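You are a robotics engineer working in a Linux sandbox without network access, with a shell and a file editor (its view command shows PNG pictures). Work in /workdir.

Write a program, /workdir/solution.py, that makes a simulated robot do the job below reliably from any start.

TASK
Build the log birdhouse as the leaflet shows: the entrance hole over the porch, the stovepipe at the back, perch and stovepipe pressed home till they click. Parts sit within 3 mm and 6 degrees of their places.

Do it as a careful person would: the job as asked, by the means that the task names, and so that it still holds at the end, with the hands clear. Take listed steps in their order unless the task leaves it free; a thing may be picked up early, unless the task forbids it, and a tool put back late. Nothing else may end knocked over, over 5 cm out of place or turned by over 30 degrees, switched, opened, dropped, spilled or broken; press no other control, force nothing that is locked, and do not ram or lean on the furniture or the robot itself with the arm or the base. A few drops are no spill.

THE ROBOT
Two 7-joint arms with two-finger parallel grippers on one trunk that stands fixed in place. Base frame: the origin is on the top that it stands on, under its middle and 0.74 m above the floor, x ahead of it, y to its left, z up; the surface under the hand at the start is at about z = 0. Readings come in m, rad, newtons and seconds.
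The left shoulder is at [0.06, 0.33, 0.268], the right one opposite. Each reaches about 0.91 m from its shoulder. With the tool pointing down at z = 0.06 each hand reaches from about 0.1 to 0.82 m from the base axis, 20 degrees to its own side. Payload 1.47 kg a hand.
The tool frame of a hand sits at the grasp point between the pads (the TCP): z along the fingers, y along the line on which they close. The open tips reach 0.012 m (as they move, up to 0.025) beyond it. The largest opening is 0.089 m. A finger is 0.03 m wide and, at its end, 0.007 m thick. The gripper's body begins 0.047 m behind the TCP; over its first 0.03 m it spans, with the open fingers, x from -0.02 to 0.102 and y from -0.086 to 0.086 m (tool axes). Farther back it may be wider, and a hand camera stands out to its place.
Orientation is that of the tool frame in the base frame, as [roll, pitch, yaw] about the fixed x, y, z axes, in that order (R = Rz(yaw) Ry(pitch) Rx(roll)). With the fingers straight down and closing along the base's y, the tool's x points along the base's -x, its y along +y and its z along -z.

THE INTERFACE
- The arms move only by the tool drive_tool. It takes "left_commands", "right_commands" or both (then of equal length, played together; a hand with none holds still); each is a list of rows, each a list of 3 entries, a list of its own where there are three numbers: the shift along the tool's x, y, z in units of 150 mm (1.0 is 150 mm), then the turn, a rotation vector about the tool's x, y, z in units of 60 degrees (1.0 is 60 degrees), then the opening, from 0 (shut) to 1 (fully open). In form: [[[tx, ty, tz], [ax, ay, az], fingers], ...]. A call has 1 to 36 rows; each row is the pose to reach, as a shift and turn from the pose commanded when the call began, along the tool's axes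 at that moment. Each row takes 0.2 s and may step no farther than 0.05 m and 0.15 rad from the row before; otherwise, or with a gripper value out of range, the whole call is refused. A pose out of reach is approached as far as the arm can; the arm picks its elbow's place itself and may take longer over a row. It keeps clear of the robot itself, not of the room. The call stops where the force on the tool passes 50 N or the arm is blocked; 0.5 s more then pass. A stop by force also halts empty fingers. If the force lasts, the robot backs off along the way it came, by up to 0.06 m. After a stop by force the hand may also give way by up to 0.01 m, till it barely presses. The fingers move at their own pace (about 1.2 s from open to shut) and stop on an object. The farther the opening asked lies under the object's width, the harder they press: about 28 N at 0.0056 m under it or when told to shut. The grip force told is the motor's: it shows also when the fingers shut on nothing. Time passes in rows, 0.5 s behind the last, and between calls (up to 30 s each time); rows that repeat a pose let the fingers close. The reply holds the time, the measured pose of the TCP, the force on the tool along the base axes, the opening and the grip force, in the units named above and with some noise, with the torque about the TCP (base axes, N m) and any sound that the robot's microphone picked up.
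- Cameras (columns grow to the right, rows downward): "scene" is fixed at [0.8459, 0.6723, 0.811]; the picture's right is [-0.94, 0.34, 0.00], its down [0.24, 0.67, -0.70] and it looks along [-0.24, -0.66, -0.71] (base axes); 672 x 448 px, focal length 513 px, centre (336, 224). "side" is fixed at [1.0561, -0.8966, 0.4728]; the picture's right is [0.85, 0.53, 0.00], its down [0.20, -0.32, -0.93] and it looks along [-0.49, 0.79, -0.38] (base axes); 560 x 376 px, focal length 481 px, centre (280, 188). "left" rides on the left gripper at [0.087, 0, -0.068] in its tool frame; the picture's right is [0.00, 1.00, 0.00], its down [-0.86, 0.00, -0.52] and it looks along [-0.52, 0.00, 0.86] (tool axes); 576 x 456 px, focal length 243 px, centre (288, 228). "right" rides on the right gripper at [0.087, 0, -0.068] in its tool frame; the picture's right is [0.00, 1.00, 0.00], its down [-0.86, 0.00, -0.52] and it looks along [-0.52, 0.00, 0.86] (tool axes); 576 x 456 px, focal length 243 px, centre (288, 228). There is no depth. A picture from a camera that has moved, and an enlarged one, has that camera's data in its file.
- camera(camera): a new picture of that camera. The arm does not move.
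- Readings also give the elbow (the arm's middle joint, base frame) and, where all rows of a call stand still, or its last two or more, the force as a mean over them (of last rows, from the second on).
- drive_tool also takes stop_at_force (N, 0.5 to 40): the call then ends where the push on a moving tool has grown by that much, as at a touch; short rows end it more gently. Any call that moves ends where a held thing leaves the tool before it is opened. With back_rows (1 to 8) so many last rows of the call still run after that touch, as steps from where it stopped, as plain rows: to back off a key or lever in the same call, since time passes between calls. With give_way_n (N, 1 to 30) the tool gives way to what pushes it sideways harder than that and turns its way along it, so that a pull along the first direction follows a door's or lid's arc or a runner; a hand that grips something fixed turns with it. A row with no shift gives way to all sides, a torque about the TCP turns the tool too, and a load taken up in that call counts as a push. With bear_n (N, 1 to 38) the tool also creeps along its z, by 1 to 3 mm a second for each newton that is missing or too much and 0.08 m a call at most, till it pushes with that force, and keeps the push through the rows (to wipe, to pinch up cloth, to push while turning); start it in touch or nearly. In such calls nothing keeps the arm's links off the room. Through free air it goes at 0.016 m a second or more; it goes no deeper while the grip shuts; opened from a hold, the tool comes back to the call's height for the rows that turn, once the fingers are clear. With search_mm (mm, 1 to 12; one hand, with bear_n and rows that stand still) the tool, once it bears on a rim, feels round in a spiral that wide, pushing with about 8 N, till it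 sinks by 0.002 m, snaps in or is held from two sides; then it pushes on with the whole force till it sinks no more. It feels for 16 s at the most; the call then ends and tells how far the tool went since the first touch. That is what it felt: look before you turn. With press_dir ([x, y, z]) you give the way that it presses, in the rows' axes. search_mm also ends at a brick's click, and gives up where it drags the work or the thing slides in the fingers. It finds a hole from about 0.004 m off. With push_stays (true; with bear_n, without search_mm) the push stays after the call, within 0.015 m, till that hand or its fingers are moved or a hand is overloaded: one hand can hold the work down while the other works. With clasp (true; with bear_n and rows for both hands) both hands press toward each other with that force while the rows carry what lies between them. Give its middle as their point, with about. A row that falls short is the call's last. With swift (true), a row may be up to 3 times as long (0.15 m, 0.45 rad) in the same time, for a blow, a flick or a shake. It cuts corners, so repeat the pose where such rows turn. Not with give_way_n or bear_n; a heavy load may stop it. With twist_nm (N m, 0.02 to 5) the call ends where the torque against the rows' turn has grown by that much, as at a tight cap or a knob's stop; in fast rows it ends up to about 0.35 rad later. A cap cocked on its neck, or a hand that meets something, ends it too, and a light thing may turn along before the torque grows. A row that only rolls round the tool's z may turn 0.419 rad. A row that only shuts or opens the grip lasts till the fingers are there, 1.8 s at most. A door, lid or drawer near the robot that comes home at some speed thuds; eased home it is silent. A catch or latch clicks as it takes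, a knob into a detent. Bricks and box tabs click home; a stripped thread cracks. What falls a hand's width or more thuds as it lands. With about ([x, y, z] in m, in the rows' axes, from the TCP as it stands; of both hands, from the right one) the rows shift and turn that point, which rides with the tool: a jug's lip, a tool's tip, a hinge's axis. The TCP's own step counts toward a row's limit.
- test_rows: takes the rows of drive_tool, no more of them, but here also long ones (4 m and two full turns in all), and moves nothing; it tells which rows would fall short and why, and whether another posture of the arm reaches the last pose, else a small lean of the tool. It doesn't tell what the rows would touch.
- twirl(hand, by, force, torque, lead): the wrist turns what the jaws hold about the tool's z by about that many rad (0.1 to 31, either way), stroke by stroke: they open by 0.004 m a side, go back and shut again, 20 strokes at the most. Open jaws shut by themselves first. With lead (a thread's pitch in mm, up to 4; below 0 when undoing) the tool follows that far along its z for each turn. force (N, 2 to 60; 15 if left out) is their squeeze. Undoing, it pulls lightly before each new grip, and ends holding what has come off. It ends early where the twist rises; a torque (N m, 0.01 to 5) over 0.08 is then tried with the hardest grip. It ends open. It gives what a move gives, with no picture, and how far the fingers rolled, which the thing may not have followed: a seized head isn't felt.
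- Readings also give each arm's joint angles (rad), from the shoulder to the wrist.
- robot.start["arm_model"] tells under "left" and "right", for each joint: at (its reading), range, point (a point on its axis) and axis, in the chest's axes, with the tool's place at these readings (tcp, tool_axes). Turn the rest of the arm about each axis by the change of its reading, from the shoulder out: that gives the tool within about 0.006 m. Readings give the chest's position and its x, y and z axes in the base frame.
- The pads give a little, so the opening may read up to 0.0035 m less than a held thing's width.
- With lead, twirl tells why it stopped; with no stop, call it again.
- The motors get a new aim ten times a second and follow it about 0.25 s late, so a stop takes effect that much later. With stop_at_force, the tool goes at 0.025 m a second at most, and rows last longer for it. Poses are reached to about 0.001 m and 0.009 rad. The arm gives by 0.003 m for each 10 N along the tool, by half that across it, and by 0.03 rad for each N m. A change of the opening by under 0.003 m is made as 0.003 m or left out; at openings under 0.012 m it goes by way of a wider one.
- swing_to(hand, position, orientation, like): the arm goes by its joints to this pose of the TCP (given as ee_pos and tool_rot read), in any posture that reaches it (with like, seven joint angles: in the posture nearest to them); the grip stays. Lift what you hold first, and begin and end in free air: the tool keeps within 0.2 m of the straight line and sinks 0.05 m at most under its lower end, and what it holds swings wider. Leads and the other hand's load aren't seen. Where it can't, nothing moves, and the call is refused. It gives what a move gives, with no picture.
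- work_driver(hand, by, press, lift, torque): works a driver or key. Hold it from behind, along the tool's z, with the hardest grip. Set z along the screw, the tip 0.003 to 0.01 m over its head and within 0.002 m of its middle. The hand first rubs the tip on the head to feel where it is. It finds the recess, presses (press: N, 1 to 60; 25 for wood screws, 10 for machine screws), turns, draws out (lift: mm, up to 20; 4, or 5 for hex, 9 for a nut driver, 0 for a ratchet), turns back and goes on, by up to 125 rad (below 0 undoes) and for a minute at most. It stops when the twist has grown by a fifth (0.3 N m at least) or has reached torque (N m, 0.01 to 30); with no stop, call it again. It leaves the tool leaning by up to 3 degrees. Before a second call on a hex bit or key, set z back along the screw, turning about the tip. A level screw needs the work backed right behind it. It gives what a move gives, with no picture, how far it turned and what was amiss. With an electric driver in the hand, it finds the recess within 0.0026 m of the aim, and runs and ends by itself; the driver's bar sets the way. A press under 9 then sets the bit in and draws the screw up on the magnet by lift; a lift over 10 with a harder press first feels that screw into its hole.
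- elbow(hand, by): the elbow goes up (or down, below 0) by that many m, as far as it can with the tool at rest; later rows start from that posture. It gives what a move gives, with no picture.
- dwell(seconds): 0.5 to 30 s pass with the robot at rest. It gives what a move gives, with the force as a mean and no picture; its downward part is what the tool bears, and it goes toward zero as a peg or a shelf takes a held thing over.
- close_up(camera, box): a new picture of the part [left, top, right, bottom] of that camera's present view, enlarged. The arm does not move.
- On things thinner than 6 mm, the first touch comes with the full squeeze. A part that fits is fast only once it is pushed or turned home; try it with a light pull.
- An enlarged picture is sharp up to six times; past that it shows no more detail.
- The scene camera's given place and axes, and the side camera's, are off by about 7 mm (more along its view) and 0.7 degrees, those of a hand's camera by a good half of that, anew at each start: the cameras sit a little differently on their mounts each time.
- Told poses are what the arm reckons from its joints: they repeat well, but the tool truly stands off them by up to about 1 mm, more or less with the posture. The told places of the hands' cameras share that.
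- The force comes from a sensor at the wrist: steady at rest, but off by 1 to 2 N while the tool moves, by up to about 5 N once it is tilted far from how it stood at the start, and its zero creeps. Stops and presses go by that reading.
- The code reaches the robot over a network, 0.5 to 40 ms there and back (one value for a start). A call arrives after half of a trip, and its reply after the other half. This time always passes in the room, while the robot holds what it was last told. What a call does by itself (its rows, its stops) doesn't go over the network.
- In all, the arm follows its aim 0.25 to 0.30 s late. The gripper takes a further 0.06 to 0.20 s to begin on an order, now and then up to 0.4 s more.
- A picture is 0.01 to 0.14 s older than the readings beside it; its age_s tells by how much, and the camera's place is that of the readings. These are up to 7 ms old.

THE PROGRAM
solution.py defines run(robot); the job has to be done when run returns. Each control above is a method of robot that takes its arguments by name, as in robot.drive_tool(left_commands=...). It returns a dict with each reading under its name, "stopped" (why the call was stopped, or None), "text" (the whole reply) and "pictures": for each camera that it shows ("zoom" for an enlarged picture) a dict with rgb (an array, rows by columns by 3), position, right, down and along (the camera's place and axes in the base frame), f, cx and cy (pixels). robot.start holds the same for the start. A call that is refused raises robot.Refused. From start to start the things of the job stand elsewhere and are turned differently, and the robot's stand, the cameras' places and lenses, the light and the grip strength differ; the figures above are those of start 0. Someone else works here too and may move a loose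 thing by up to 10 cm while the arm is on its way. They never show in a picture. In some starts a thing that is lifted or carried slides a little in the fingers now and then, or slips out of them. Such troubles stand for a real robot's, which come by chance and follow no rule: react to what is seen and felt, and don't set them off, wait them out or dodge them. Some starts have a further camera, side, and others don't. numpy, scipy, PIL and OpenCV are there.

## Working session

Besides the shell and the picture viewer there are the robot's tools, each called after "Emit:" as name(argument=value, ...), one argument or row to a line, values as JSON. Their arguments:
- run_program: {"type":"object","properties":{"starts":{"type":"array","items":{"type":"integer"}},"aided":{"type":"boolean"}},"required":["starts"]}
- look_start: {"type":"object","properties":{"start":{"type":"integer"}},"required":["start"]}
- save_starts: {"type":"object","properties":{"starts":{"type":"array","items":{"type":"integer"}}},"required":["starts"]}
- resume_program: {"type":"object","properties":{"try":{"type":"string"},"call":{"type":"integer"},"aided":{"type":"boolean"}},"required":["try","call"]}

Start 0 reads:
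clock: 0.0
left_ee_pos: [0.4446, 0.1277, 0.2576]
left_tool_rot: [3.141, 0.0, 3.14]
left_force: [0.0, 0.0, 0.0]
left_ft_torque: [0.0, 0.0, 0.0]
left_finger_gap: 0.0887
left_grasp_force: 0.1
left_joint angles: [0.789, -0.141, -0.288, 2.103, -0.044, 1.175, -2.623]
left_elbow: [0.0769, 0.3341, 0.5649]
right_ee_pos: [0.3729, -0.2736, 0.3024]
right_tool_rot: [-3.141, 0.002, -3.14]
right_force: [0.0, 0.0, 0.0]
right_ft_torque: [0.0, 0.0, 0.0]
right_finger_gap: 0.0887
right_grasp_force: 0.1
right_joint angles: [1.236, -0.833, -0.728, 2.302, -0.515, 1.532, -2.426]
right_elbow: [0.03, -0.521, 0.494]
chest position: [0.0002, 0.0, 0.2679]
chest axes: [[1.0, 0.0, 0.0], [0.0, 1.0, 0.0], [0.0, 0.0, 1.0]]
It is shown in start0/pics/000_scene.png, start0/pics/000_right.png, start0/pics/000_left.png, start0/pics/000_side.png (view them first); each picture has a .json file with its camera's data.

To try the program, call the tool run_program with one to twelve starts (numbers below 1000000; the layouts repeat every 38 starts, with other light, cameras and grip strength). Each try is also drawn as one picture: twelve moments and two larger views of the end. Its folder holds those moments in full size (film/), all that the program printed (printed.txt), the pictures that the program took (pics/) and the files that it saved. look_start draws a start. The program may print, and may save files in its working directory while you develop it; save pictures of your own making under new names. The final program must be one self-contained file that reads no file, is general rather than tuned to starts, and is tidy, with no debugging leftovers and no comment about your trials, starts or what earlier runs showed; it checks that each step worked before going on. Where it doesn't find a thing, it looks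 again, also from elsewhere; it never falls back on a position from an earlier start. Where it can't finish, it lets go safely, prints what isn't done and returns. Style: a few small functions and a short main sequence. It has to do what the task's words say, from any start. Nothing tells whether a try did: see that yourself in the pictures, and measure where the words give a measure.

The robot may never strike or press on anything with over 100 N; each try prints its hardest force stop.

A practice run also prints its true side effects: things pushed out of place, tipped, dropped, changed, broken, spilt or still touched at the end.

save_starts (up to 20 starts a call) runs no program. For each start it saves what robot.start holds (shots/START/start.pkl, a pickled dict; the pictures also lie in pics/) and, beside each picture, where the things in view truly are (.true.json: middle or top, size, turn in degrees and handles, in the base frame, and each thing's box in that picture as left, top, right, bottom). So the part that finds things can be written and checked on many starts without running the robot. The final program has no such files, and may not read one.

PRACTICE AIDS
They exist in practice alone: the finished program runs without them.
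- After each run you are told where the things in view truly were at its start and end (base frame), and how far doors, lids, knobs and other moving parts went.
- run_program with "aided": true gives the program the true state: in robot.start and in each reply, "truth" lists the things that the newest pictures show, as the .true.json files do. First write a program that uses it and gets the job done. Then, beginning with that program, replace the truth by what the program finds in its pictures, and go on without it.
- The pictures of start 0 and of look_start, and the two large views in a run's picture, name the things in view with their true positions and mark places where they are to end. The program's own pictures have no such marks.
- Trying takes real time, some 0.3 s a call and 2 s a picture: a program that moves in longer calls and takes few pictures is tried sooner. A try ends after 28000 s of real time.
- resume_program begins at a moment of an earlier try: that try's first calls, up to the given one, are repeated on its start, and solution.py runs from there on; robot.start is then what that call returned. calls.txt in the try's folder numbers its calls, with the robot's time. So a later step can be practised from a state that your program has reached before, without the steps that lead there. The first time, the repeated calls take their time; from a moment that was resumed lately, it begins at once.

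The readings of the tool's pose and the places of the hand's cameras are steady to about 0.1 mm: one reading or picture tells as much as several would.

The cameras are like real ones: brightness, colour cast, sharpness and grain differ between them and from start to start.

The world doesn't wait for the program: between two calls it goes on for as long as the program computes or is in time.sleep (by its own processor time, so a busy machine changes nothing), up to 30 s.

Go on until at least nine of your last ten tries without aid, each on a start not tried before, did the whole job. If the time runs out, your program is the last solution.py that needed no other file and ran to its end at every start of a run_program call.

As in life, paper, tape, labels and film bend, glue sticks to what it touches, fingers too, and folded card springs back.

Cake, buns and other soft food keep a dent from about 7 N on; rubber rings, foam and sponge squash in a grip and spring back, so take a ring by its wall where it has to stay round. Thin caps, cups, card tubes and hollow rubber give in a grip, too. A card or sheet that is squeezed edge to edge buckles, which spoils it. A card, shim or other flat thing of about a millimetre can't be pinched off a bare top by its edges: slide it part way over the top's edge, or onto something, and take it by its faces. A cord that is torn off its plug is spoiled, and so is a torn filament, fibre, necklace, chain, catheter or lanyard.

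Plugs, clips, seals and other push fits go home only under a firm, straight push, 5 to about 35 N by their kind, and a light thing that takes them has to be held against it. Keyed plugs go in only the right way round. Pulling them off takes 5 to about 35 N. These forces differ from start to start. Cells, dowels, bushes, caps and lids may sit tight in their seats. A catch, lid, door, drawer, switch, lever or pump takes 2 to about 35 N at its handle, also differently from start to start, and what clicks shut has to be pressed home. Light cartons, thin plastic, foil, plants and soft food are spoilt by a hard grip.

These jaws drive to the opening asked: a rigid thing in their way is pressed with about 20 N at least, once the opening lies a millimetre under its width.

```bash
cd /workdir; ls -laR . | head -60; cat start0/pics/*.json; nproc; free -g; python3 -V; pip list 2>/dev/null
```

```text
.:
total 16
drwxr-xr-x  4 agent agent 4096 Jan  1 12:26 .
drwxr-xr-x 22 root  root  4096 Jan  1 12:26 ..
drwxr-xr-x  2 agent agent 4096 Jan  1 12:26 pics
drwxr-xr-x  3 agent agent 4096 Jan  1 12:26 start0

./pics:
total 8
drwxr-xr-x 2 agent agent 4096 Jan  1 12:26 .
drwxr-xr-x 4 agent agent 4096 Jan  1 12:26 ..

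./start0:
total 12
drwxr-xr-x 3 agent agent 4096 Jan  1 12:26 .
drwxr-xr-x 4 agent agent 4096 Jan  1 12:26 ..
drwxr-xr-x 2 agent agent 4096 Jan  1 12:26 pics

./start0/pics:
total 1672
drwxr-xr-x 2 agent agent   4096 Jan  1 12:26 .
drwxr-xr-x 3 agent agent   4096 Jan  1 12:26 ..
-rw-r--r-- 1 agent agent    195 Jan  1  1970 000_left.json
-rw-r--r-- 1 agent agent 379218 Jan  1  1970 000_left.png
-rw-r--r-- 1 agent agent    197 Jan  1  1970 000_right.json
-rw-r--r-- 1 agent agent 356113 Jan  1  1970 000_right.png
-rw-r--r-- 1 agent agent    196 Jan  1  1970 000_scene.json
-rw-r--r-- 1 agent agent 543793 Jan  1  1970 000_scene.png
-rw-r--r-- 1 agent agent    196 Jan  1  1970 000_side.json
-rw-r--r-- 1 agent agent 403052 Jan  1  1970 000_side.png
{"position": [0.3578, 0.1272, 0.3236], "right": [0.0016, 1.0, 0.0016], "down": [0.8563, -0.0021, 0.5166], "along": [0.5166, 0.0006, -0.8563], "f": 243.1, "cx": 288.0, "cy": 228.0, "age_s": 0.086}{"position": [0.2866, -0.2731, 0.3688], "right": [-0.0012, 1.0, 0.0023], "down": [0.8554, -0.0002, 0.5181], "along": [0.5181, 0.0026, -0.8554], "f": 243.1, "cx": 288.0, "cy": 228.0, "age_s": 0.089}{"position": [0.8459, 0.6723, 0.811], "right": [-0.9411, 0.338, 0.0], "down": [0.2402, 0.6688, -0.7035], "along": [-0.2378, -0.6621, -0.7107], "f": 513.1, "cx": 336.0, "cy": 224.0, "age_s": 0.071}{"position": [1.0561, -0.8966, 0.4728], "right": [0.8503, 0.5263, 0.0], "down": [0.1994, -0.3222, -0.9254], "along": [-0.487, 0.7869, -0.379], "f": 480.9, "cx": 280.0, "cy": 188.0, "age_s": 0.075}2
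               total        used        free      shared  buff/cache   available
Mem:               3           0           3           0           0           3
Swap:              0           0           0
Python 3.13.15
```

View /workdir/start0/pics/000_scene.png

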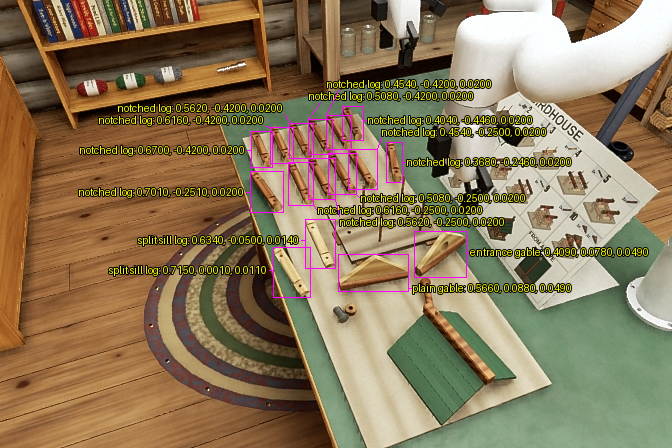

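View /workdir/start0/pics/000_right.png

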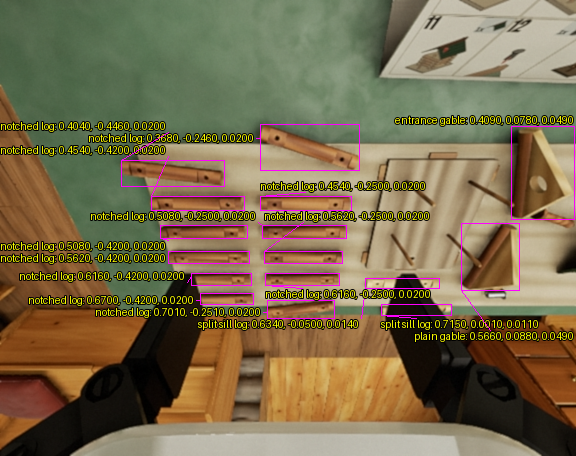

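View /workdir/start0/pics/000_left.png

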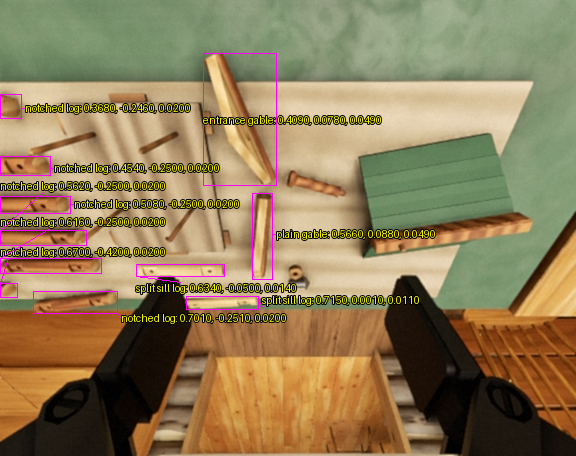

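View /workdir/start0/pics/000_side.png

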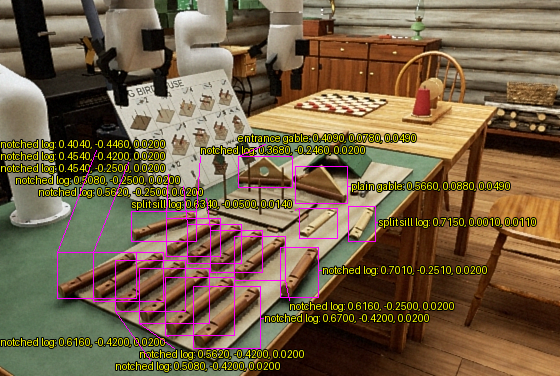

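Emit:
save_starts(
  starts=[0,1,2,3,4,5,6,7,8,9,10,11,12,13,14,15,16,17,18,19],
)

```text
shots/0: start.pkl, pics/000_scene.true.json, pics/000_right.true.json, pics/000_left.true.json, pics/000_side.true.json
shots/1: start.pkl, pics/000_scene.true.json, pics/000_right.true.json, pics/000_left.true.json, pics/000_side.true.json
shots/2: start.pkl, pics/000_scene.true.json, pics/000_right.true.json, pics/000_left.true.json, pics/000_side.true.json
shots/3: start.pkl, pics/000_scene.true.json, pics/000_right.true.json, pics/000_left.true.json, pics/000_side.true.json
shots/4: start.pkl, pics/000_scene.true.json, pics/000_right.true.json, pics/000_left.true.json, pics/000_side.true.json
shots/5: start.pkl, pics/000_scene.true.json, pics/000_right.true.json, pics/000_left.true.json, pics/000_side.true.json
shots/6: start.pkl, pics/000_scene.true.json, pics/000_right.true.json, pics/000_left.true.json, pics/000_side.true.json
shots/7: start.pkl, pics/000_scene.true.json, pics/000_right.true.json, pics/000_left.true.json, pics/000_side.true.json
shots/8: start.pkl, pics/000_scene.true.json, pics/000_right.true.json, pics/000_left.true.json, pics/000_side.true.json
shots/9: start.pkl, pics/000_scene.true.json, pics/000_right.true.json, pics/000_left.true.json, pics/000_side.true.json
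shots/10: start.pkl, pics/000_scene.true.json, pics/000_right.true.json, pics/000_left.true.json, pics/000_side.true.json
shots/11: start.pkl, pics/000_scene.true.json, pics/000_right.true.json, pics/000_left.true.json, pics/000_side.true.json
shots/12: start.pkl, pics/000_scene.true.json, pics/000_right.true.json, pics/000_left.true.json, pics/000_side.true.json
shots/13: start.pkl, pics/000_scene.true.json, pics/000_right.true.json, pics/000_left.true.json, pics/000_side.true.json
shots/14: start.pkl, pics/000_scene.true.json, pics/000_right.true.json, pics/000_left.true.json, pics/000_side.true.json
shots/15: start.pkl, pics/000_scene.true.json, pics/000_right.true.json, pics/000_left.true.json, pics/000_side.true.json
shots/16: start.pkl, pics/000_scene.true.json, pics/000_right.true.json, pics/000_left.true.json, pics/000_side.true.json
shots/17: start.pkl, pics/000_scene.true.json, pics/000_right.true.json, pics/000_left.true.json, pics/000_side.true.json
shots/18: start.pkl, pics/000_scene.true.json, pics/000_right.true.json, pics/000_left.true.json, pics/000_side.true.json
shots/19: start.pkl, pics/000_scene.true.json, pics/000_right.true.json, pics/000_left.true.json, pics/000_side.true.json
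```

```bash
cd /workdir; cat > solution.py <<'E'
import numpy as np
def run(robot):
    print({k:v for k,v in robot.start.items() if k not in('pictures',)})
    for cam,boxes in (('scene',[[430,90,630,320],[440,130,540,230],[500,130,620,250],[470,210,600,320],[320,170,470,300],[380,280,530,430],[320,290,380,330],[240,100,410,220]]),('side',[[110,70,260,200],[190,140,390,260]])):
        for b in boxes:
            r=robot.close_up(camera=cam,box=b)
    print(r['text'])
    print({k:v for k,v in r.items() if k not in('pictures',)})
E
```

```text
(no output)
```

Emit:
run_program(
  starts=[0],
  aided=true,
)

```text
start 0: the program ran to its end; ended at 0 s after 10 calls; force stops 0; side effects: none; picture: runs/002_start0/film.png
truly, at the start (base frame, m): split sill log middle [0.715, 0.001, 0.011], turned -82.0 degrees; split sill log middle [0.634, -0.05, 0.014], turned 90.0 degrees; notched log middle [0.701, -0.251, 0.02], turned 99.0 degrees; notched log middle [0.67, -0.42, 0.02], turned 90.0 degrees; notched log middle [0.616, -0.25, 0.02], turned 90.0 degrees; notched log middle [0.616, -0.42, 0.02], turned 90.0 degrees; notched log middle [0.562, -0.25, 0.02], turned 90.0 degrees; notched log middle [0.562, -0.42, 0.02], turned 90.0 degrees; notched log middle [0.508, -0.25, 0.02], turned 90.0 degrees; notched log middle [0.508, -0.42, 0.02], turned 90.0 degrees; notched log middle [0.454, -0.25, 0.02], turned 90.0 degrees; notched log middle [0.454, -0.42, 0.02], turned 90.0 degrees; notched log middle [0.368, -0.246, 0.02], turned 72.0 degrees; notched log middle [0.404, -0.446, 0.02], turned -97.0 degrees; entrance gable middle [0.409, 0.078, 0.049], turned -159.0 degrees; plain gable middle [0.566, 0.088, 0.049], turned 173.0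 degrees
truly, at the end (base frame, m): split sill log middle [0.715, 0.001, 0.011], turned -82.0 degrees; split sill log middle [0.634, -0.05, 0.014], turned 90.0 degrees; notched log middle [0.701, -0.251, 0.02], turned 99.0 degrees; notched log middle [0.67, -0.42, 0.02], turned 90.0 degrees; notched log middle [0.616, -0.25, 0.02], turned 90.0 degrees; notched log middle [0.616, -0.42, 0.02], turned 90.0 degrees; notched log middle [0.562, -0.25, 0.02], turned 90.0 degrees; notched log middle [0.562, -0.42, 0.02], turned 90.0 degrees; notched log middle [0.508, -0.25, 0.02], turned 90.0 degrees; notched log middle [0.508, -0.42, 0.02], turned 90.0 degrees; notched log middle [0.454, -0.25, 0.02], turned 90.0 degrees; notched log middle [0.454, -0.42, 0.02], turned 90.0 degrees; notched log middle [0.368, -0.246, 0.02], turned 72.0 degrees; notched log middle [0.404, -0.446, 0.02], turned -97.0 degrees; entrance gable middle [0.409, 0.078, 0.049], turned -159.0 degrees; plain gable middle [0.566, 0.088, 0.049], turned 173.0 degrees
6], [-0.0012, 1.0, 0.0008], [0.0016, 0.0008, -1.0]]}}}
2.80 times; it has an f, cx and cy of its own
{'stopped': None, 'text': '2.80 times; it has an f, cx and cy of its own', '2.80 times; it has an f, cx and cy of its own': '', 'truth': [{'name': 'split sill log', 'centre': [0.715, 0.001, 0.011], 'size': [0.14, 0.022, 0.01], 'yaw': -82.0, 'tilt': 18, 'foot_top_z': [0.0, 0.023]}, {'name': 'split sill log', 'centre': [0.634, -0.05, 0.014], 'size': [0.14, 0.022, 0.01], 'yaw': 90.0, 'tilt': 0, 'foot_top_z': [0.009, 0.02]}, {'name': 'notched log', 'centre': [0.701, -0.251, 0.02], 'size': [0.14, 0.022, 0.021], 'yaw': 99.0, 'tilt': 0, 'foot_top_z': [0.009, 0.03]}, {'name': 'notched log', 'centre': [0.67, -0.42, 0.02], 'size': [0.14, 0.022, 0.021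], 'yaw': 90.0, 'tilt': 0, 'foot_top_z': [0.009, 0.03]}, {'name': 'notched log', 'centre': [0.616, -0.25, 0.02], 'size': [0.14, 0.022, 0.021], 'yaw': 90.0, 'tilt': 0, 'foot_top_z': [0.009, 0.03]}, {'name': 'notched log', 'centre': [0.616, -0.42, 0.02], 'size': [0.14, 0.022, 0.021], 'yaw': 90.0, 'tilt': 0, 'foot_top_z': [0.009, 0.03]}, {'name': 'notched log', 'centre': [0.562, -0.25, 0.02], 'size': [0.14, 0.022, 0.021], 'yaw': 90.0, 'tilt': 0, 'foot_top_z': [0.009, 0.03]}, {'name': 'notched log', 'centre': [0.562, -0.42, 0.02], 'size': [0.14, 0.022, 0.021], 'yaw': 90.0, 'tilt': 0, 'foot_top_z': [0.009, 0.03]}, {'name': 'notched log', 'centre': [0.508, -0.25, 0.02], 'size': [0.14, 0.022, 0.021], 'yaw': 90.0, 'tilt': 0, 'foot_top_z': [0.009, 0.03]}, {'name': 'notched log', 'centre': [0.508, -0.42, 0.02], 'size': [0.14, 0.022, 0.021], 'yaw': 90.0, 'tilt': 0, 'foot_top_z': [0.009, 0.03]}, {'name': 'notched log', 'centre': [0.454, -0.25, 0.02], 'size': [0.14, 0.022, 0.021], 'yaw': 90.0, 'tilt': 0, 'foot_top_z': [0.009, 0.03]}, {'name': 'notched log', 'centre': [0.454, -0.42, 0.02], 'size': [0.14, 0.022, 0.021], 'yaw': 90.0, 'tilt': 0, 'foot_top_z': [0.009, 0.03]}, {'name': 'notched log', 'centre': [0.368, -0.246, 0.02], 'size': [0.14, 0.022, 0.021], 'yaw': 72.0, 'tilt': 0, 'foot_top_z': [0.009, 0.03]}, {'name': 'notched log', 'centre': [0.404, -0.446, 0.02], 'size': [0.14, 0.022, 0.021], 'yaw': -97.0, 'tilt': 0, 'foot_top_z': [0.009, 0.03]}, {'name': 'entrance gable', 'centre': [0.409, 0.078, 0.049], 'size': [0.14, 0.022, 0.079], 'yaw': -159.0, 'tilt': 0, 'foot_top_z': [0.009, 0.088]}, {'name': 'plain gable', 'centre': [0.566, 0.088, 0.049], 'size': [0.14, 0.022, 0.079], 'yaw': 173.0, 'tilt': 0, 'foot_top_z': [0.009, 0.088]}]}
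```

```bash
cd /workdir; ls -R runs | head -60; cat runs/002_start0/printed.txt | head -c 7000; cat shots/0/pics/000_scene.true.json | head -c 1500
```

```text
runs:
002_start0

runs/002_start0:
calls.txt
film
film.png
pics
printed.txt
solution.py

runs/002_start0/film:
00_0s.png
01_0s.png
02_0s.png
03_0s.png
04_0s.png
05_0s.png
06_0s.png
07_0s.png
08_0s.png
09_0s.png
10_0s.png
11_0s.png

runs/002_start0/pics:
000_left.json
000_left.png
000_right.json
000_right.png
000_scene.json
000_scene.png
000_side.json
000_side.png
001_zoom.json
001_zoom.png
002_zoom.json
002_zoom.png
003_zoom.json
003_zoom.png
004_zoom.json
004_zoom.png
005_zoom.json
005_zoom.png
006_zoom.json
006_zoom.png
007_zoom.json
007_zoom.png
008_zoom.json
008_zoom.png
009_zoom.json
009_zoom.png
010_zoom.json
010_zoom.png
{'stopped': None, 'text': 'clock: 0.0\nleft_ee_pos: [0.4446, 0.1277, 0.2576]\nleft_tool_rot: [3.141, 0.0, 3.14]\nleft_force: [0.0, 0.0, 0.0]\nleft_ft_torque: [0.0, 0.0, 0.0]\nleft_finger_gap: 0.0887\nleft_grasp_force: 0.1\nleft_joint angles: [0.789, -0.141, -0.288, 2.103, -0.044, 1.175, -2.623]\nleft_elbow: [0.0769, 0.3341, 0.5649]\nright_ee_pos: [0.3729, -0.2736, 0.3024]\nright_tool_rot: [-3.141, 0.002, -3.14]\nright_force: [0.0, 0.0, 0.0]\nright_ft_torque: [0.0, 0.0, 0.0]\nright_finger_gap: 0.0887\nright_grasp_force: 0.1\nright_joint angles: [1.236, -0.833, -0.728, 2.302, -0.515, 1.532, -2.426]\nright_elbow: [0.03, -0.521, 0.494]\nchest position: [0.0002, 0.0, 0.2679]\nchest axes: [[1.0, 0.0, 0.0], [0.0, 1.0, 0.0], [0.0, 0.0, 1.0]]', 'clock': 0.0, 'left_ee_pos': [0.4446, 0.1277, 0.2576], 'left_tool_rot': [3.141, 0.0, 3.14], 'left_force': [0.0, 0.0, 0.0], 'left_ft_torque': [0.0, 0.0, 0.0], 'left_finger_gap': 0.0887, 'left_grasp_force': 0.1, 'left_joint angles': [0.789, -0.141, -0.288, 2.103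, -0.044, 1.175, -2.623], 'left_elbow': [0.0769, 0.3341, 0.5649], 'right_ee_pos': [0.3729, -0.2736, 0.3024], 'right_tool_rot': [-3.141, 0.002, -3.14], 'right_force': [0.0, 0.0, 0.0], 'right_ft_torque': [0.0, 0.0, 0.0], 'right_finger_gap': 0.0887, 'right_grasp_force': 0.1, 'right_joint angles': [1.236, -0.833, -0.728, 2.302, -0.515, 1.532, -2.426], 'right_elbow': [0.03, -0.521, 0.494], 'chest position': [0.0002, 0.0, 0.2679], 'chest axes': [[1.0, 0.0, 0.0], [0.0, 1.0, 0.0], [0.0, 0.0, 1.0]], 'truth': [{'name': 'split sill log', 'centre': [0.715, 0.001, 0.011], 'size': [0.14, 0.022, 0.01], 'yaw': -82.0, 'tilt': 18, 'foot_top_z': [0.0, 0.023]}, {'name': 'split sill log', 'centre': [0.634, -0.05, 0.014], 'size': [0.14, 0.022, 0.01], 'yaw': 90.0, 'tilt': 0, 'foot_top_z': [0.009, 0.02]}, {'name': 'notched log', 'centre': [0.701, -0.251, 0.02], 'size': [0.14, 0.022, 0.021], 'yaw': 99.0, 'tilt': 0, 'foot_top_z': [0.009, 0.03]}, {'name': 'notched log', 'centre': [0.67, -0.42, 0.02], 'size': [0.14, 0.022, 0.021], 'yaw': 90.0, 'tilt': 0, 'foot_top_z': [0.009, 0.03]}, {'name': 'notched log', 'centre': [0.616, -0.25, 0.02], 'size': [0.14, 0.022, 0.021], 'yaw': 90.0, 'tilt': 0, 'foot_top_z': [0.009, 0.03]}, {'name': 'notched log', 'centre': [0.616, -0.42, 0.02], 'size': [0.14, 0.022, 0.021], 'yaw': 90.0, 'tilt': 0, 'foot_top_z': [0.009, 0.03]}, {'name': 'notched log', 'centre': [0.562, -0.25, 0.02], 'size': [0.14, 0.022, 0.021], 'yaw': 90.0, 'tilt': 0, 'foot_top_z': [0.009, 0.03]}, {'name': 'notched log', 'centre': [0.562, -0.42, 0.02], 'size': [0.14, 0.022, 0.021], 'yaw': 90.0, 'tilt': 0, 'foot_top_z': [0.009, 0.03]}, {'name': 'notched log', 'centre': [0.508, -0.25, 0.02], 'size': [0.14, 0.022, 0.021], 'yaw': 90.0, 'tilt': 0, 'foot_top_z': [0.009, 0.03]}, {'name': 'notched log', 'centre':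 [0.508, -0.42, 0.02], 'size': [0.14, 0.022, 0.021], 'yaw': 90.0, 'tilt': 0, 'foot_top_z': [0.009, 0.03]}, {'name': 'notched log', 'centre': [0.454, -0.25, 0.02], 'size': [0.14, 0.022, 0.021], 'yaw': 90.0, 'tilt': 0, 'foot_top_z': [0.009, 0.03]}, {'name': 'notched log', 'centre': [0.454, -0.42, 0.02], 'size': [0.14, 0.022, 0.021], 'yaw': 90.0, 'tilt': 0, 'foot_top_z': [0.009, 0.03]}, {'name': 'notched log', 'centre': [0.368, -0.246, 0.02], 'size': [0.14, 0.022, 0.021], 'yaw': 72.0, 'tilt': 0, 'foot_top_z': [0.009, 0.03]}, {'name': 'notched log', 'centre': [0.404, -0.446, 0.02], 'size': [0.14, 0.022, 0.021], 'yaw': -97.0, 'tilt': 0, 'foot_top_z': [0.009, 0.03]}, {'name': 'entrance gable', 'centre': [0.409, 0.078, 0.049], 'size': [0.14, 0.022, 0.079], 'yaw': -159.0, 'tilt': 0, 'foot_top_z': [0.009, 0.088]}, {'name': 'plain gable', 'centre': [0.566, 0.088, 0.049], 'size': [0.14, 0.022, 0.079], 'yaw': 173.0, 'tilt': 0, 'foot_top_z': [0.009, 0.088]}], 'arm_model': {'left': {'at': [0.78889, -0.14067, -0.28815, 2.10225, -0.04346, 1.17461, -2.62306], 'range': [[-3.05433, 3.05433], [-2.02458, 2.05949], [-3.05433, 3.05433], [-0.05236, 3.15905], [-3.05433, 3.05433], [-1.65806, 3.10669], [-3.05433, 3.05433]], 'point': [[0.06, 0.33, 0.0], [0.06, 0.33, 0.0], [0.0311, 0.3591, 0.2901], [0.0768, 0.3343, 0.2972], [0.3785, 0.1653, 0.2364], [0.3785, 0.1653, 0.2364], [0.4445, 0.1276, 0.1394]], 'axis': [[0.0, 0.0, -1.0], [0.7096, 0.7046, 0.0], [0.0988, -0.0995, -0.9901], [0.482, 0.8752, -0.0398], [-0.8005, 0.4585, 0.386], [0.4971, 0.8677, 0.0003], [-0.0001, -0.0003, 1.0]], 'slides': [False, False, False, False, False, False, False], 'tcp': [0.4445, 0.1276, -0.0104], 'tool_axes': [[-1.0, 0.0017, -0.0001], [0.0017, 1.0, 0.0003], [0.0001, 0.0003, -1.0]]}, 'right': {'at': [1.23569, -0.83339, -0.72728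, 2.30122, -0.5154, 1.5324, -2.42548], 'range': [[-3.05433, 3.05433], [-2.02458, 2.05949], [-3.05433, 3.05433], [-0.05236, 3.15905], [-3.05433, 3.05433], [-1.65806, 3.10669], [-3.05433, 3.05433]], 'point': [[0.06, -0.33, 0.0], [0.06, -0.33, 0.0], [-0.0113, -0.5348, 0.197], [0.0303, -0.5214, 0.2261], [0.3152, -0.3235, 0.2809], [0.3152, -0.3235, 0.2809], [0.3726, -0.2735, 0.184]], 'axis': [[0.0, 0.0, 1.0], [-0.9444, 0.3289, 0.0], [-0.2434, -0.699, 0.6724], [-0.5585, 0.6678, 0.4921], [0.7531, 0.6569, -0.0367], [-0.6574, 0.7536, -0.0005], [0.0016, 0.0008, -1.0]], 'slides': [False, False, False, False, False, False, False], 'tcp': [0.3729, -0.2734, 0.0342], 'tool_axes': [[-1.0, -0.0012, -0.0016], [-0.0012, 1.0, 0.0008], [0.0016, 0.0008, -1.0]]}}}
2.80 times; it has an f, cx and cy of its own
{'stopped': None, 'text': '2.80 times; it has an f, cx and cy of its own', '2.80 times; it has an f, cx and cy of its own': '', 'truth': [{'name': 'split sill log', 'centre': [0.715, 0.001, 0.011], 'size': [0.14, 0.022, 0.01], 'yaw': -82.0, 'tilt': 18, 'foot_top_z': [0.0, 0.023]}, {'name': 'split sill log', 'centre': [0.634, -0.05, 0.014], 'size': [0.14, 0.022, 0.01], 'yaw': 90.0, 'tilt': 0, 'foot_top_z': [0.009, 0.02]}, {'name': 'notched log', 'centre': [0.701, -0.251, 0.02], 'size': [0.14, 0.022, 0.021], 'yaw': 99.0, 'tilt': 0, 'foot_top_z': [0.009, 0.03]}, {'name': 'notched log', 'centre': [0.67, -0.42, 0.02], 'size': [0.14, 0.022, 0.021], 'yaw': 90.0, 'tilt': 0, 'foot_top_z': [0.009, 0.03]}, {'name': 'notched log', 'centre': [0.616, -0.25, 0.02], 'size': [0.14, 0.022, 0.021], 'yaw': 90.0, 'tilt': 0, 'foot_top_z': [0.009, 0.03]}, {'name': 'notched log', 'centre': [0.616, -0.42, 0.02], 'size': [0.14, 0.022, 0.021], 'yaw': 90.0, 'tilt': 0, 'foot_top_z': [0.009, 0.03]}, {'name': 'notched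 log', 'centre': [0.562, -0.25, 0.02], 'size': [0.14, 0.022, 0.021], 'yaw': 90.0, 'tilt': 0, 'foot_top_z': [0.009, 0.03]}, {'name': 'notched log', 'centre': [0.562, -0.42, 0.02], 'size': [0.14, 0.022, 0.021], 'yaw': 90.0, 'tilt': 0, 'foot_top_z': [0.009, 0.03]}, {'name': 'notched log', 'centre': [0.508, -0.25, 0.02], 'size': [0.14, 0.022, 0.021], 'yaw': 90.0, 'tilt': 0, 'foot_top_z': [0.009, 0.03]}, {'name': 'notched log', 'centre': [0.508, -0.42, 0.02], 'size': [0.14, 0.022, 0.021], 'yaw': 90.0, 'tilt': 0, 'foot_top_z': [0.009, 0.03]}, {'name': 'notched log', 'centre': [0.454{"time_s": 0.0, "things": [{"name": "split sill log", "centre": [0.715, 0.001, 0.011], "size": [0.14, 0.022, 0.01], "yaw": -82.0, "tilt": 18, "foot_top_z": [0.0, 0.023], "box": [273, 247, 310, 297]}, {"name": "split sill log", "centre": [0.634, -0.05, 0.014], "size": [0.14, 0.022, 0.01], "yaw": 90.0, "tilt": 0, "foot_top_z": [0.009, 0.02], "box": [305, 219, 335, 268]}, {"name": "notched log", "centre": [0.701, -0.251, 0.02], "size": [0.14, 0.022, 0.021], "yaw": 99.0, "tilt": 0, "foot_top_z": [0.009, 0.03], "box": [250, 171, 283, 212]}, {"name": "notched log", "centre": [0.67, -0.42, 0.02], "size": [0.14, 0.022, 0.021], "yaw": 90.0, "tilt": 0, "foot_top_z": [0.009, 0.03], "box": [251, 131, 272, 167]}, {"name": "notched log", "centre": [0.616, -0.25, 0.02], "size": [0.14, 0.022, 0.021], "yaw": 90.0, "tilt": 0, "foot_top_z": [0.009, 0.03], "box": [288, 162, 313, 205]}, {"name": "notched log", "centre": [0.616, -0.42, 0.02], "size": [0.14, 0.022, 0.021], "yaw": 90.0, "tilt": 0, "foot_top_z": [0.009, 0.03], "box": [270, 127, 293, 163]}, {"name": "notched log", "centre": [0.562, -0.25, 0.02], "size": [0.14, 0.022, 0.021], "yaw": 90.0, "tilt": 0, "foot_top_z": [0.009, 0.03], "box": [308, 158, 335, 199]}, {"name":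 "notched log", "centre": [0.562, -0.42, 0.02], "size": [0.14, 0.022, 0.021], "yaw": 90.0, "tilt": 0, "foot_top_z": [0.009, 0.03], "box": [289, 123, 313, 158]}, {"name": "notched log", "centre": [0.508, -0.25, 0.02], "size": [0.14, 0.022, 0.021], "yaw": 90.0, "tilt": 0, "foo
```

View /workdir/runs/002_start0/film.png

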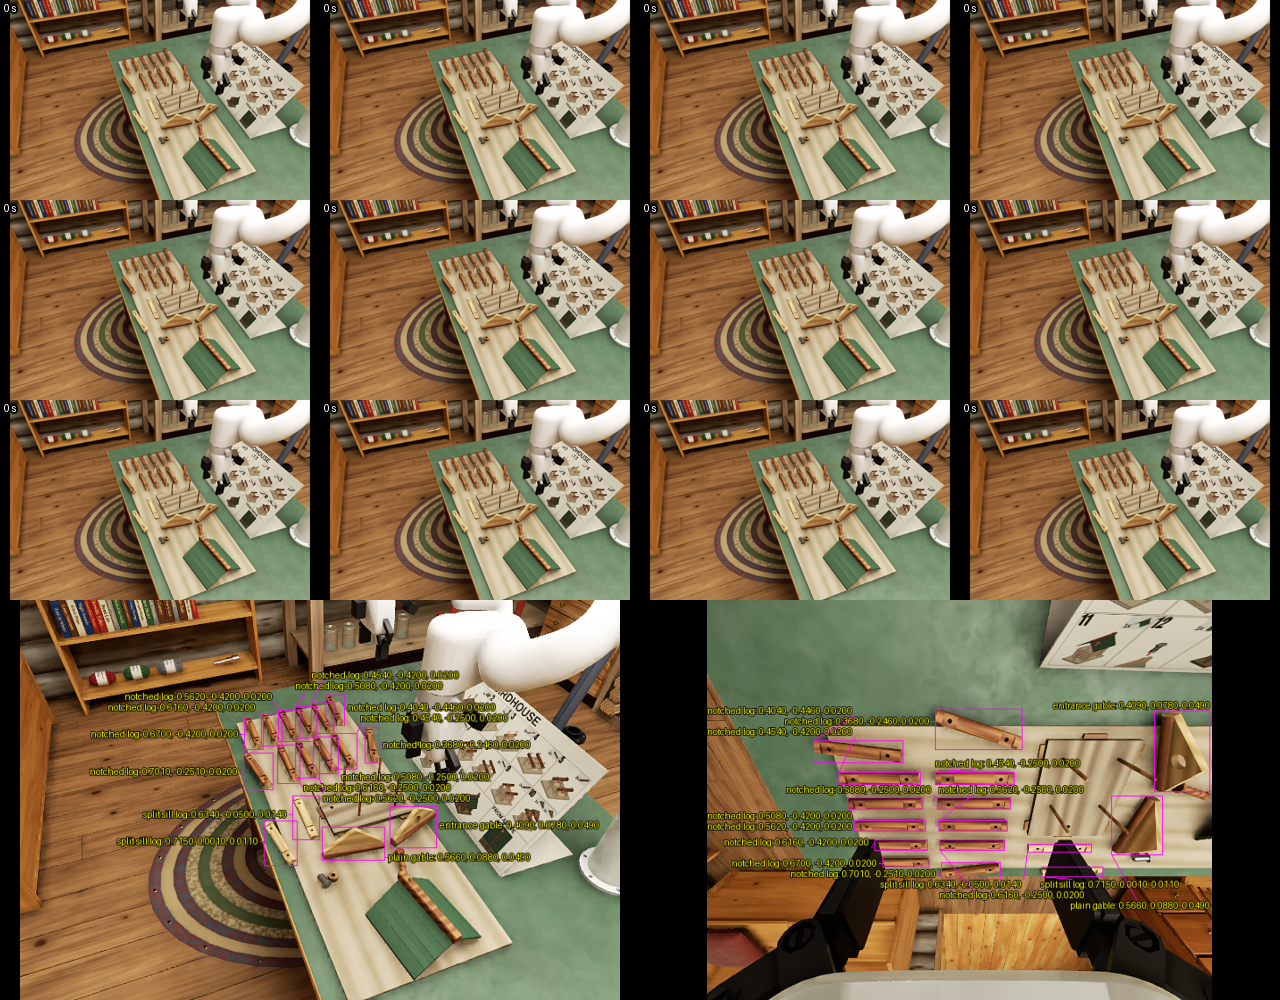

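View /workdir/runs/002_start0/pics/001_zoom.png

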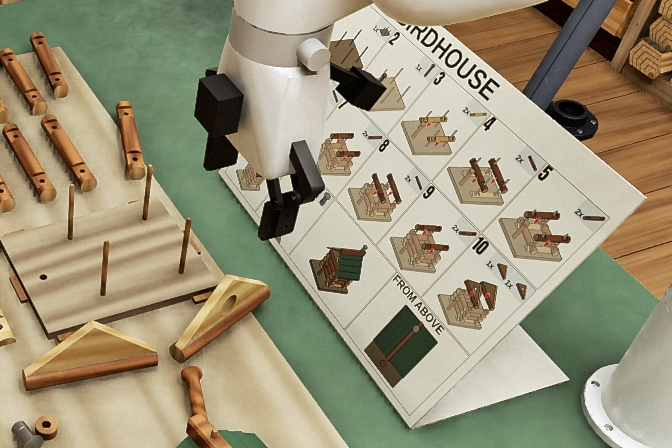

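View /workdir/runs/002_start0/pics/005_zoom.png

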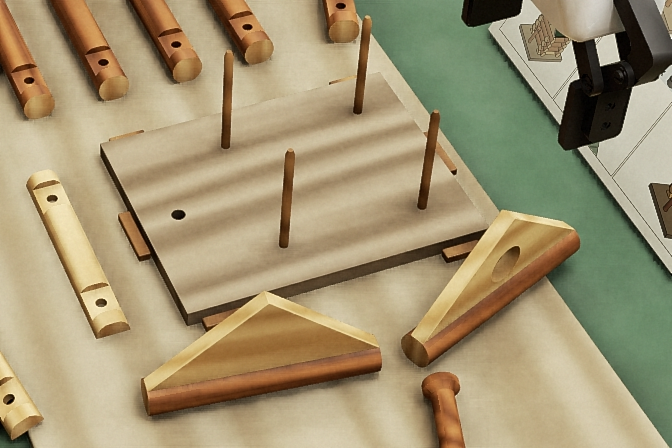

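View /workdir/runs/002_start0/pics/009_zoom.png

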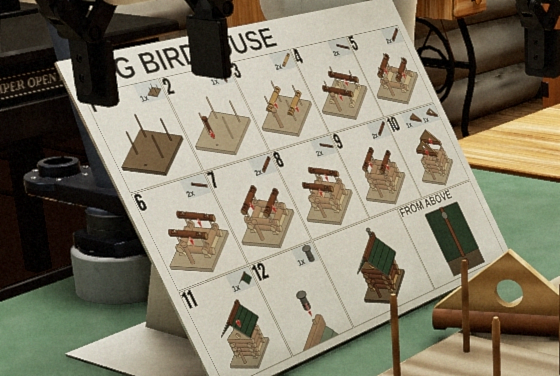

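View /workdir/runs/002_start0/pics/010_zoom.png

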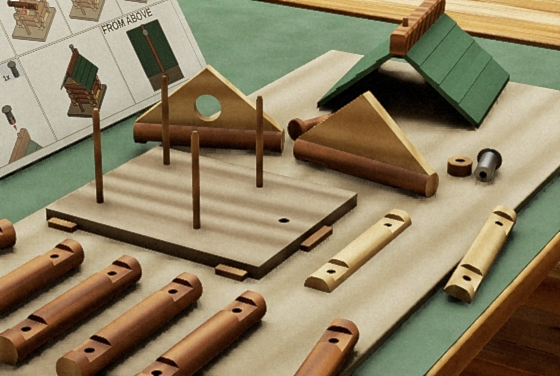

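```bash
cd /workdir; mkdir -p v; cat > montage.py <<'E'
import sys,cv2,numpy as np
def montage(fs,out,cols=2,scale=1.0,labels=None):
    ims=[cv2.imread(f) if isinstance(f,str) else f for f in fs]
    h=max(i.shape[0] for i in ims);w=max(i.shape[1] for i in ims)
    rows=(len(ims)+cols-1)//cols
    M=np.zeros((rows*h,cols*w,3),np.uint8)
    for k,i in enumerate(ims):
        i=i.copy()
        if labels: cv2.putText(i,str(labels[k]),(3,16),0,0.55,(255,255,0),2)
        M[k//cols*h:k//cols*h+i.shape[0],k%cols*w:k%cols*w+i.shape[1]]=i
    if scale!=1: M=cv2.resize(M,None,fx=scale,fy=scale,interpolation=cv2.INTER_AREA if scale<1 else cv2.INTER_CUBIC)
    cv2.imwrite(out,M)
if __name__=='__main__':
    montage(sys.argv[4:],sys.argv[1],int(sys.argv[2]),float(sys.argv[3]),[f.split('/')[-1][:-4] for f in sys.argv[4:]])
E
python3 -c "
from montage import *
montage([f'shots/{i}/pics/000_scene.png' for i in range(1,7)],'v/a.png',2,1,list(range(1,7)))
montage([f'shots/{i}/pics/000_scene.png' for i in range(7,13)],'v/b.png',2,1,list(range(7,13)))
"; ls shots/*/pics | grep -c side.png
python3 - <<'E'
import json,glob
for i in range(20):
    names={}
    for f in glob.glob(f'/workdir/shots/{i}/pics/*.true.json'):
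        for t in json.load(open(f))['things']:
            names[(t['name'],tuple(t['centre']))]=t
    print(i,[(t['name'],t['centre'],t['yaw'],t['tilt'],t['size']) for k,t in names.items() if k[0] not in('notched log','split sill log','entrance gable','plain gable')],len(names))
E
```

```text
20
0 [] 16
1 [] 16
2 [] 16
3 [] 16
4 [] 16
5 [] 16
6 [] 16
7 [] 16
8 [] 16
9 [] 16
10 [] 16
11 [] 16
12 [] 16
13 [] 16
14 [] 16
15 [] 16
16 [] 16
17 [] 16
18 [] 16
19 [] 16
```

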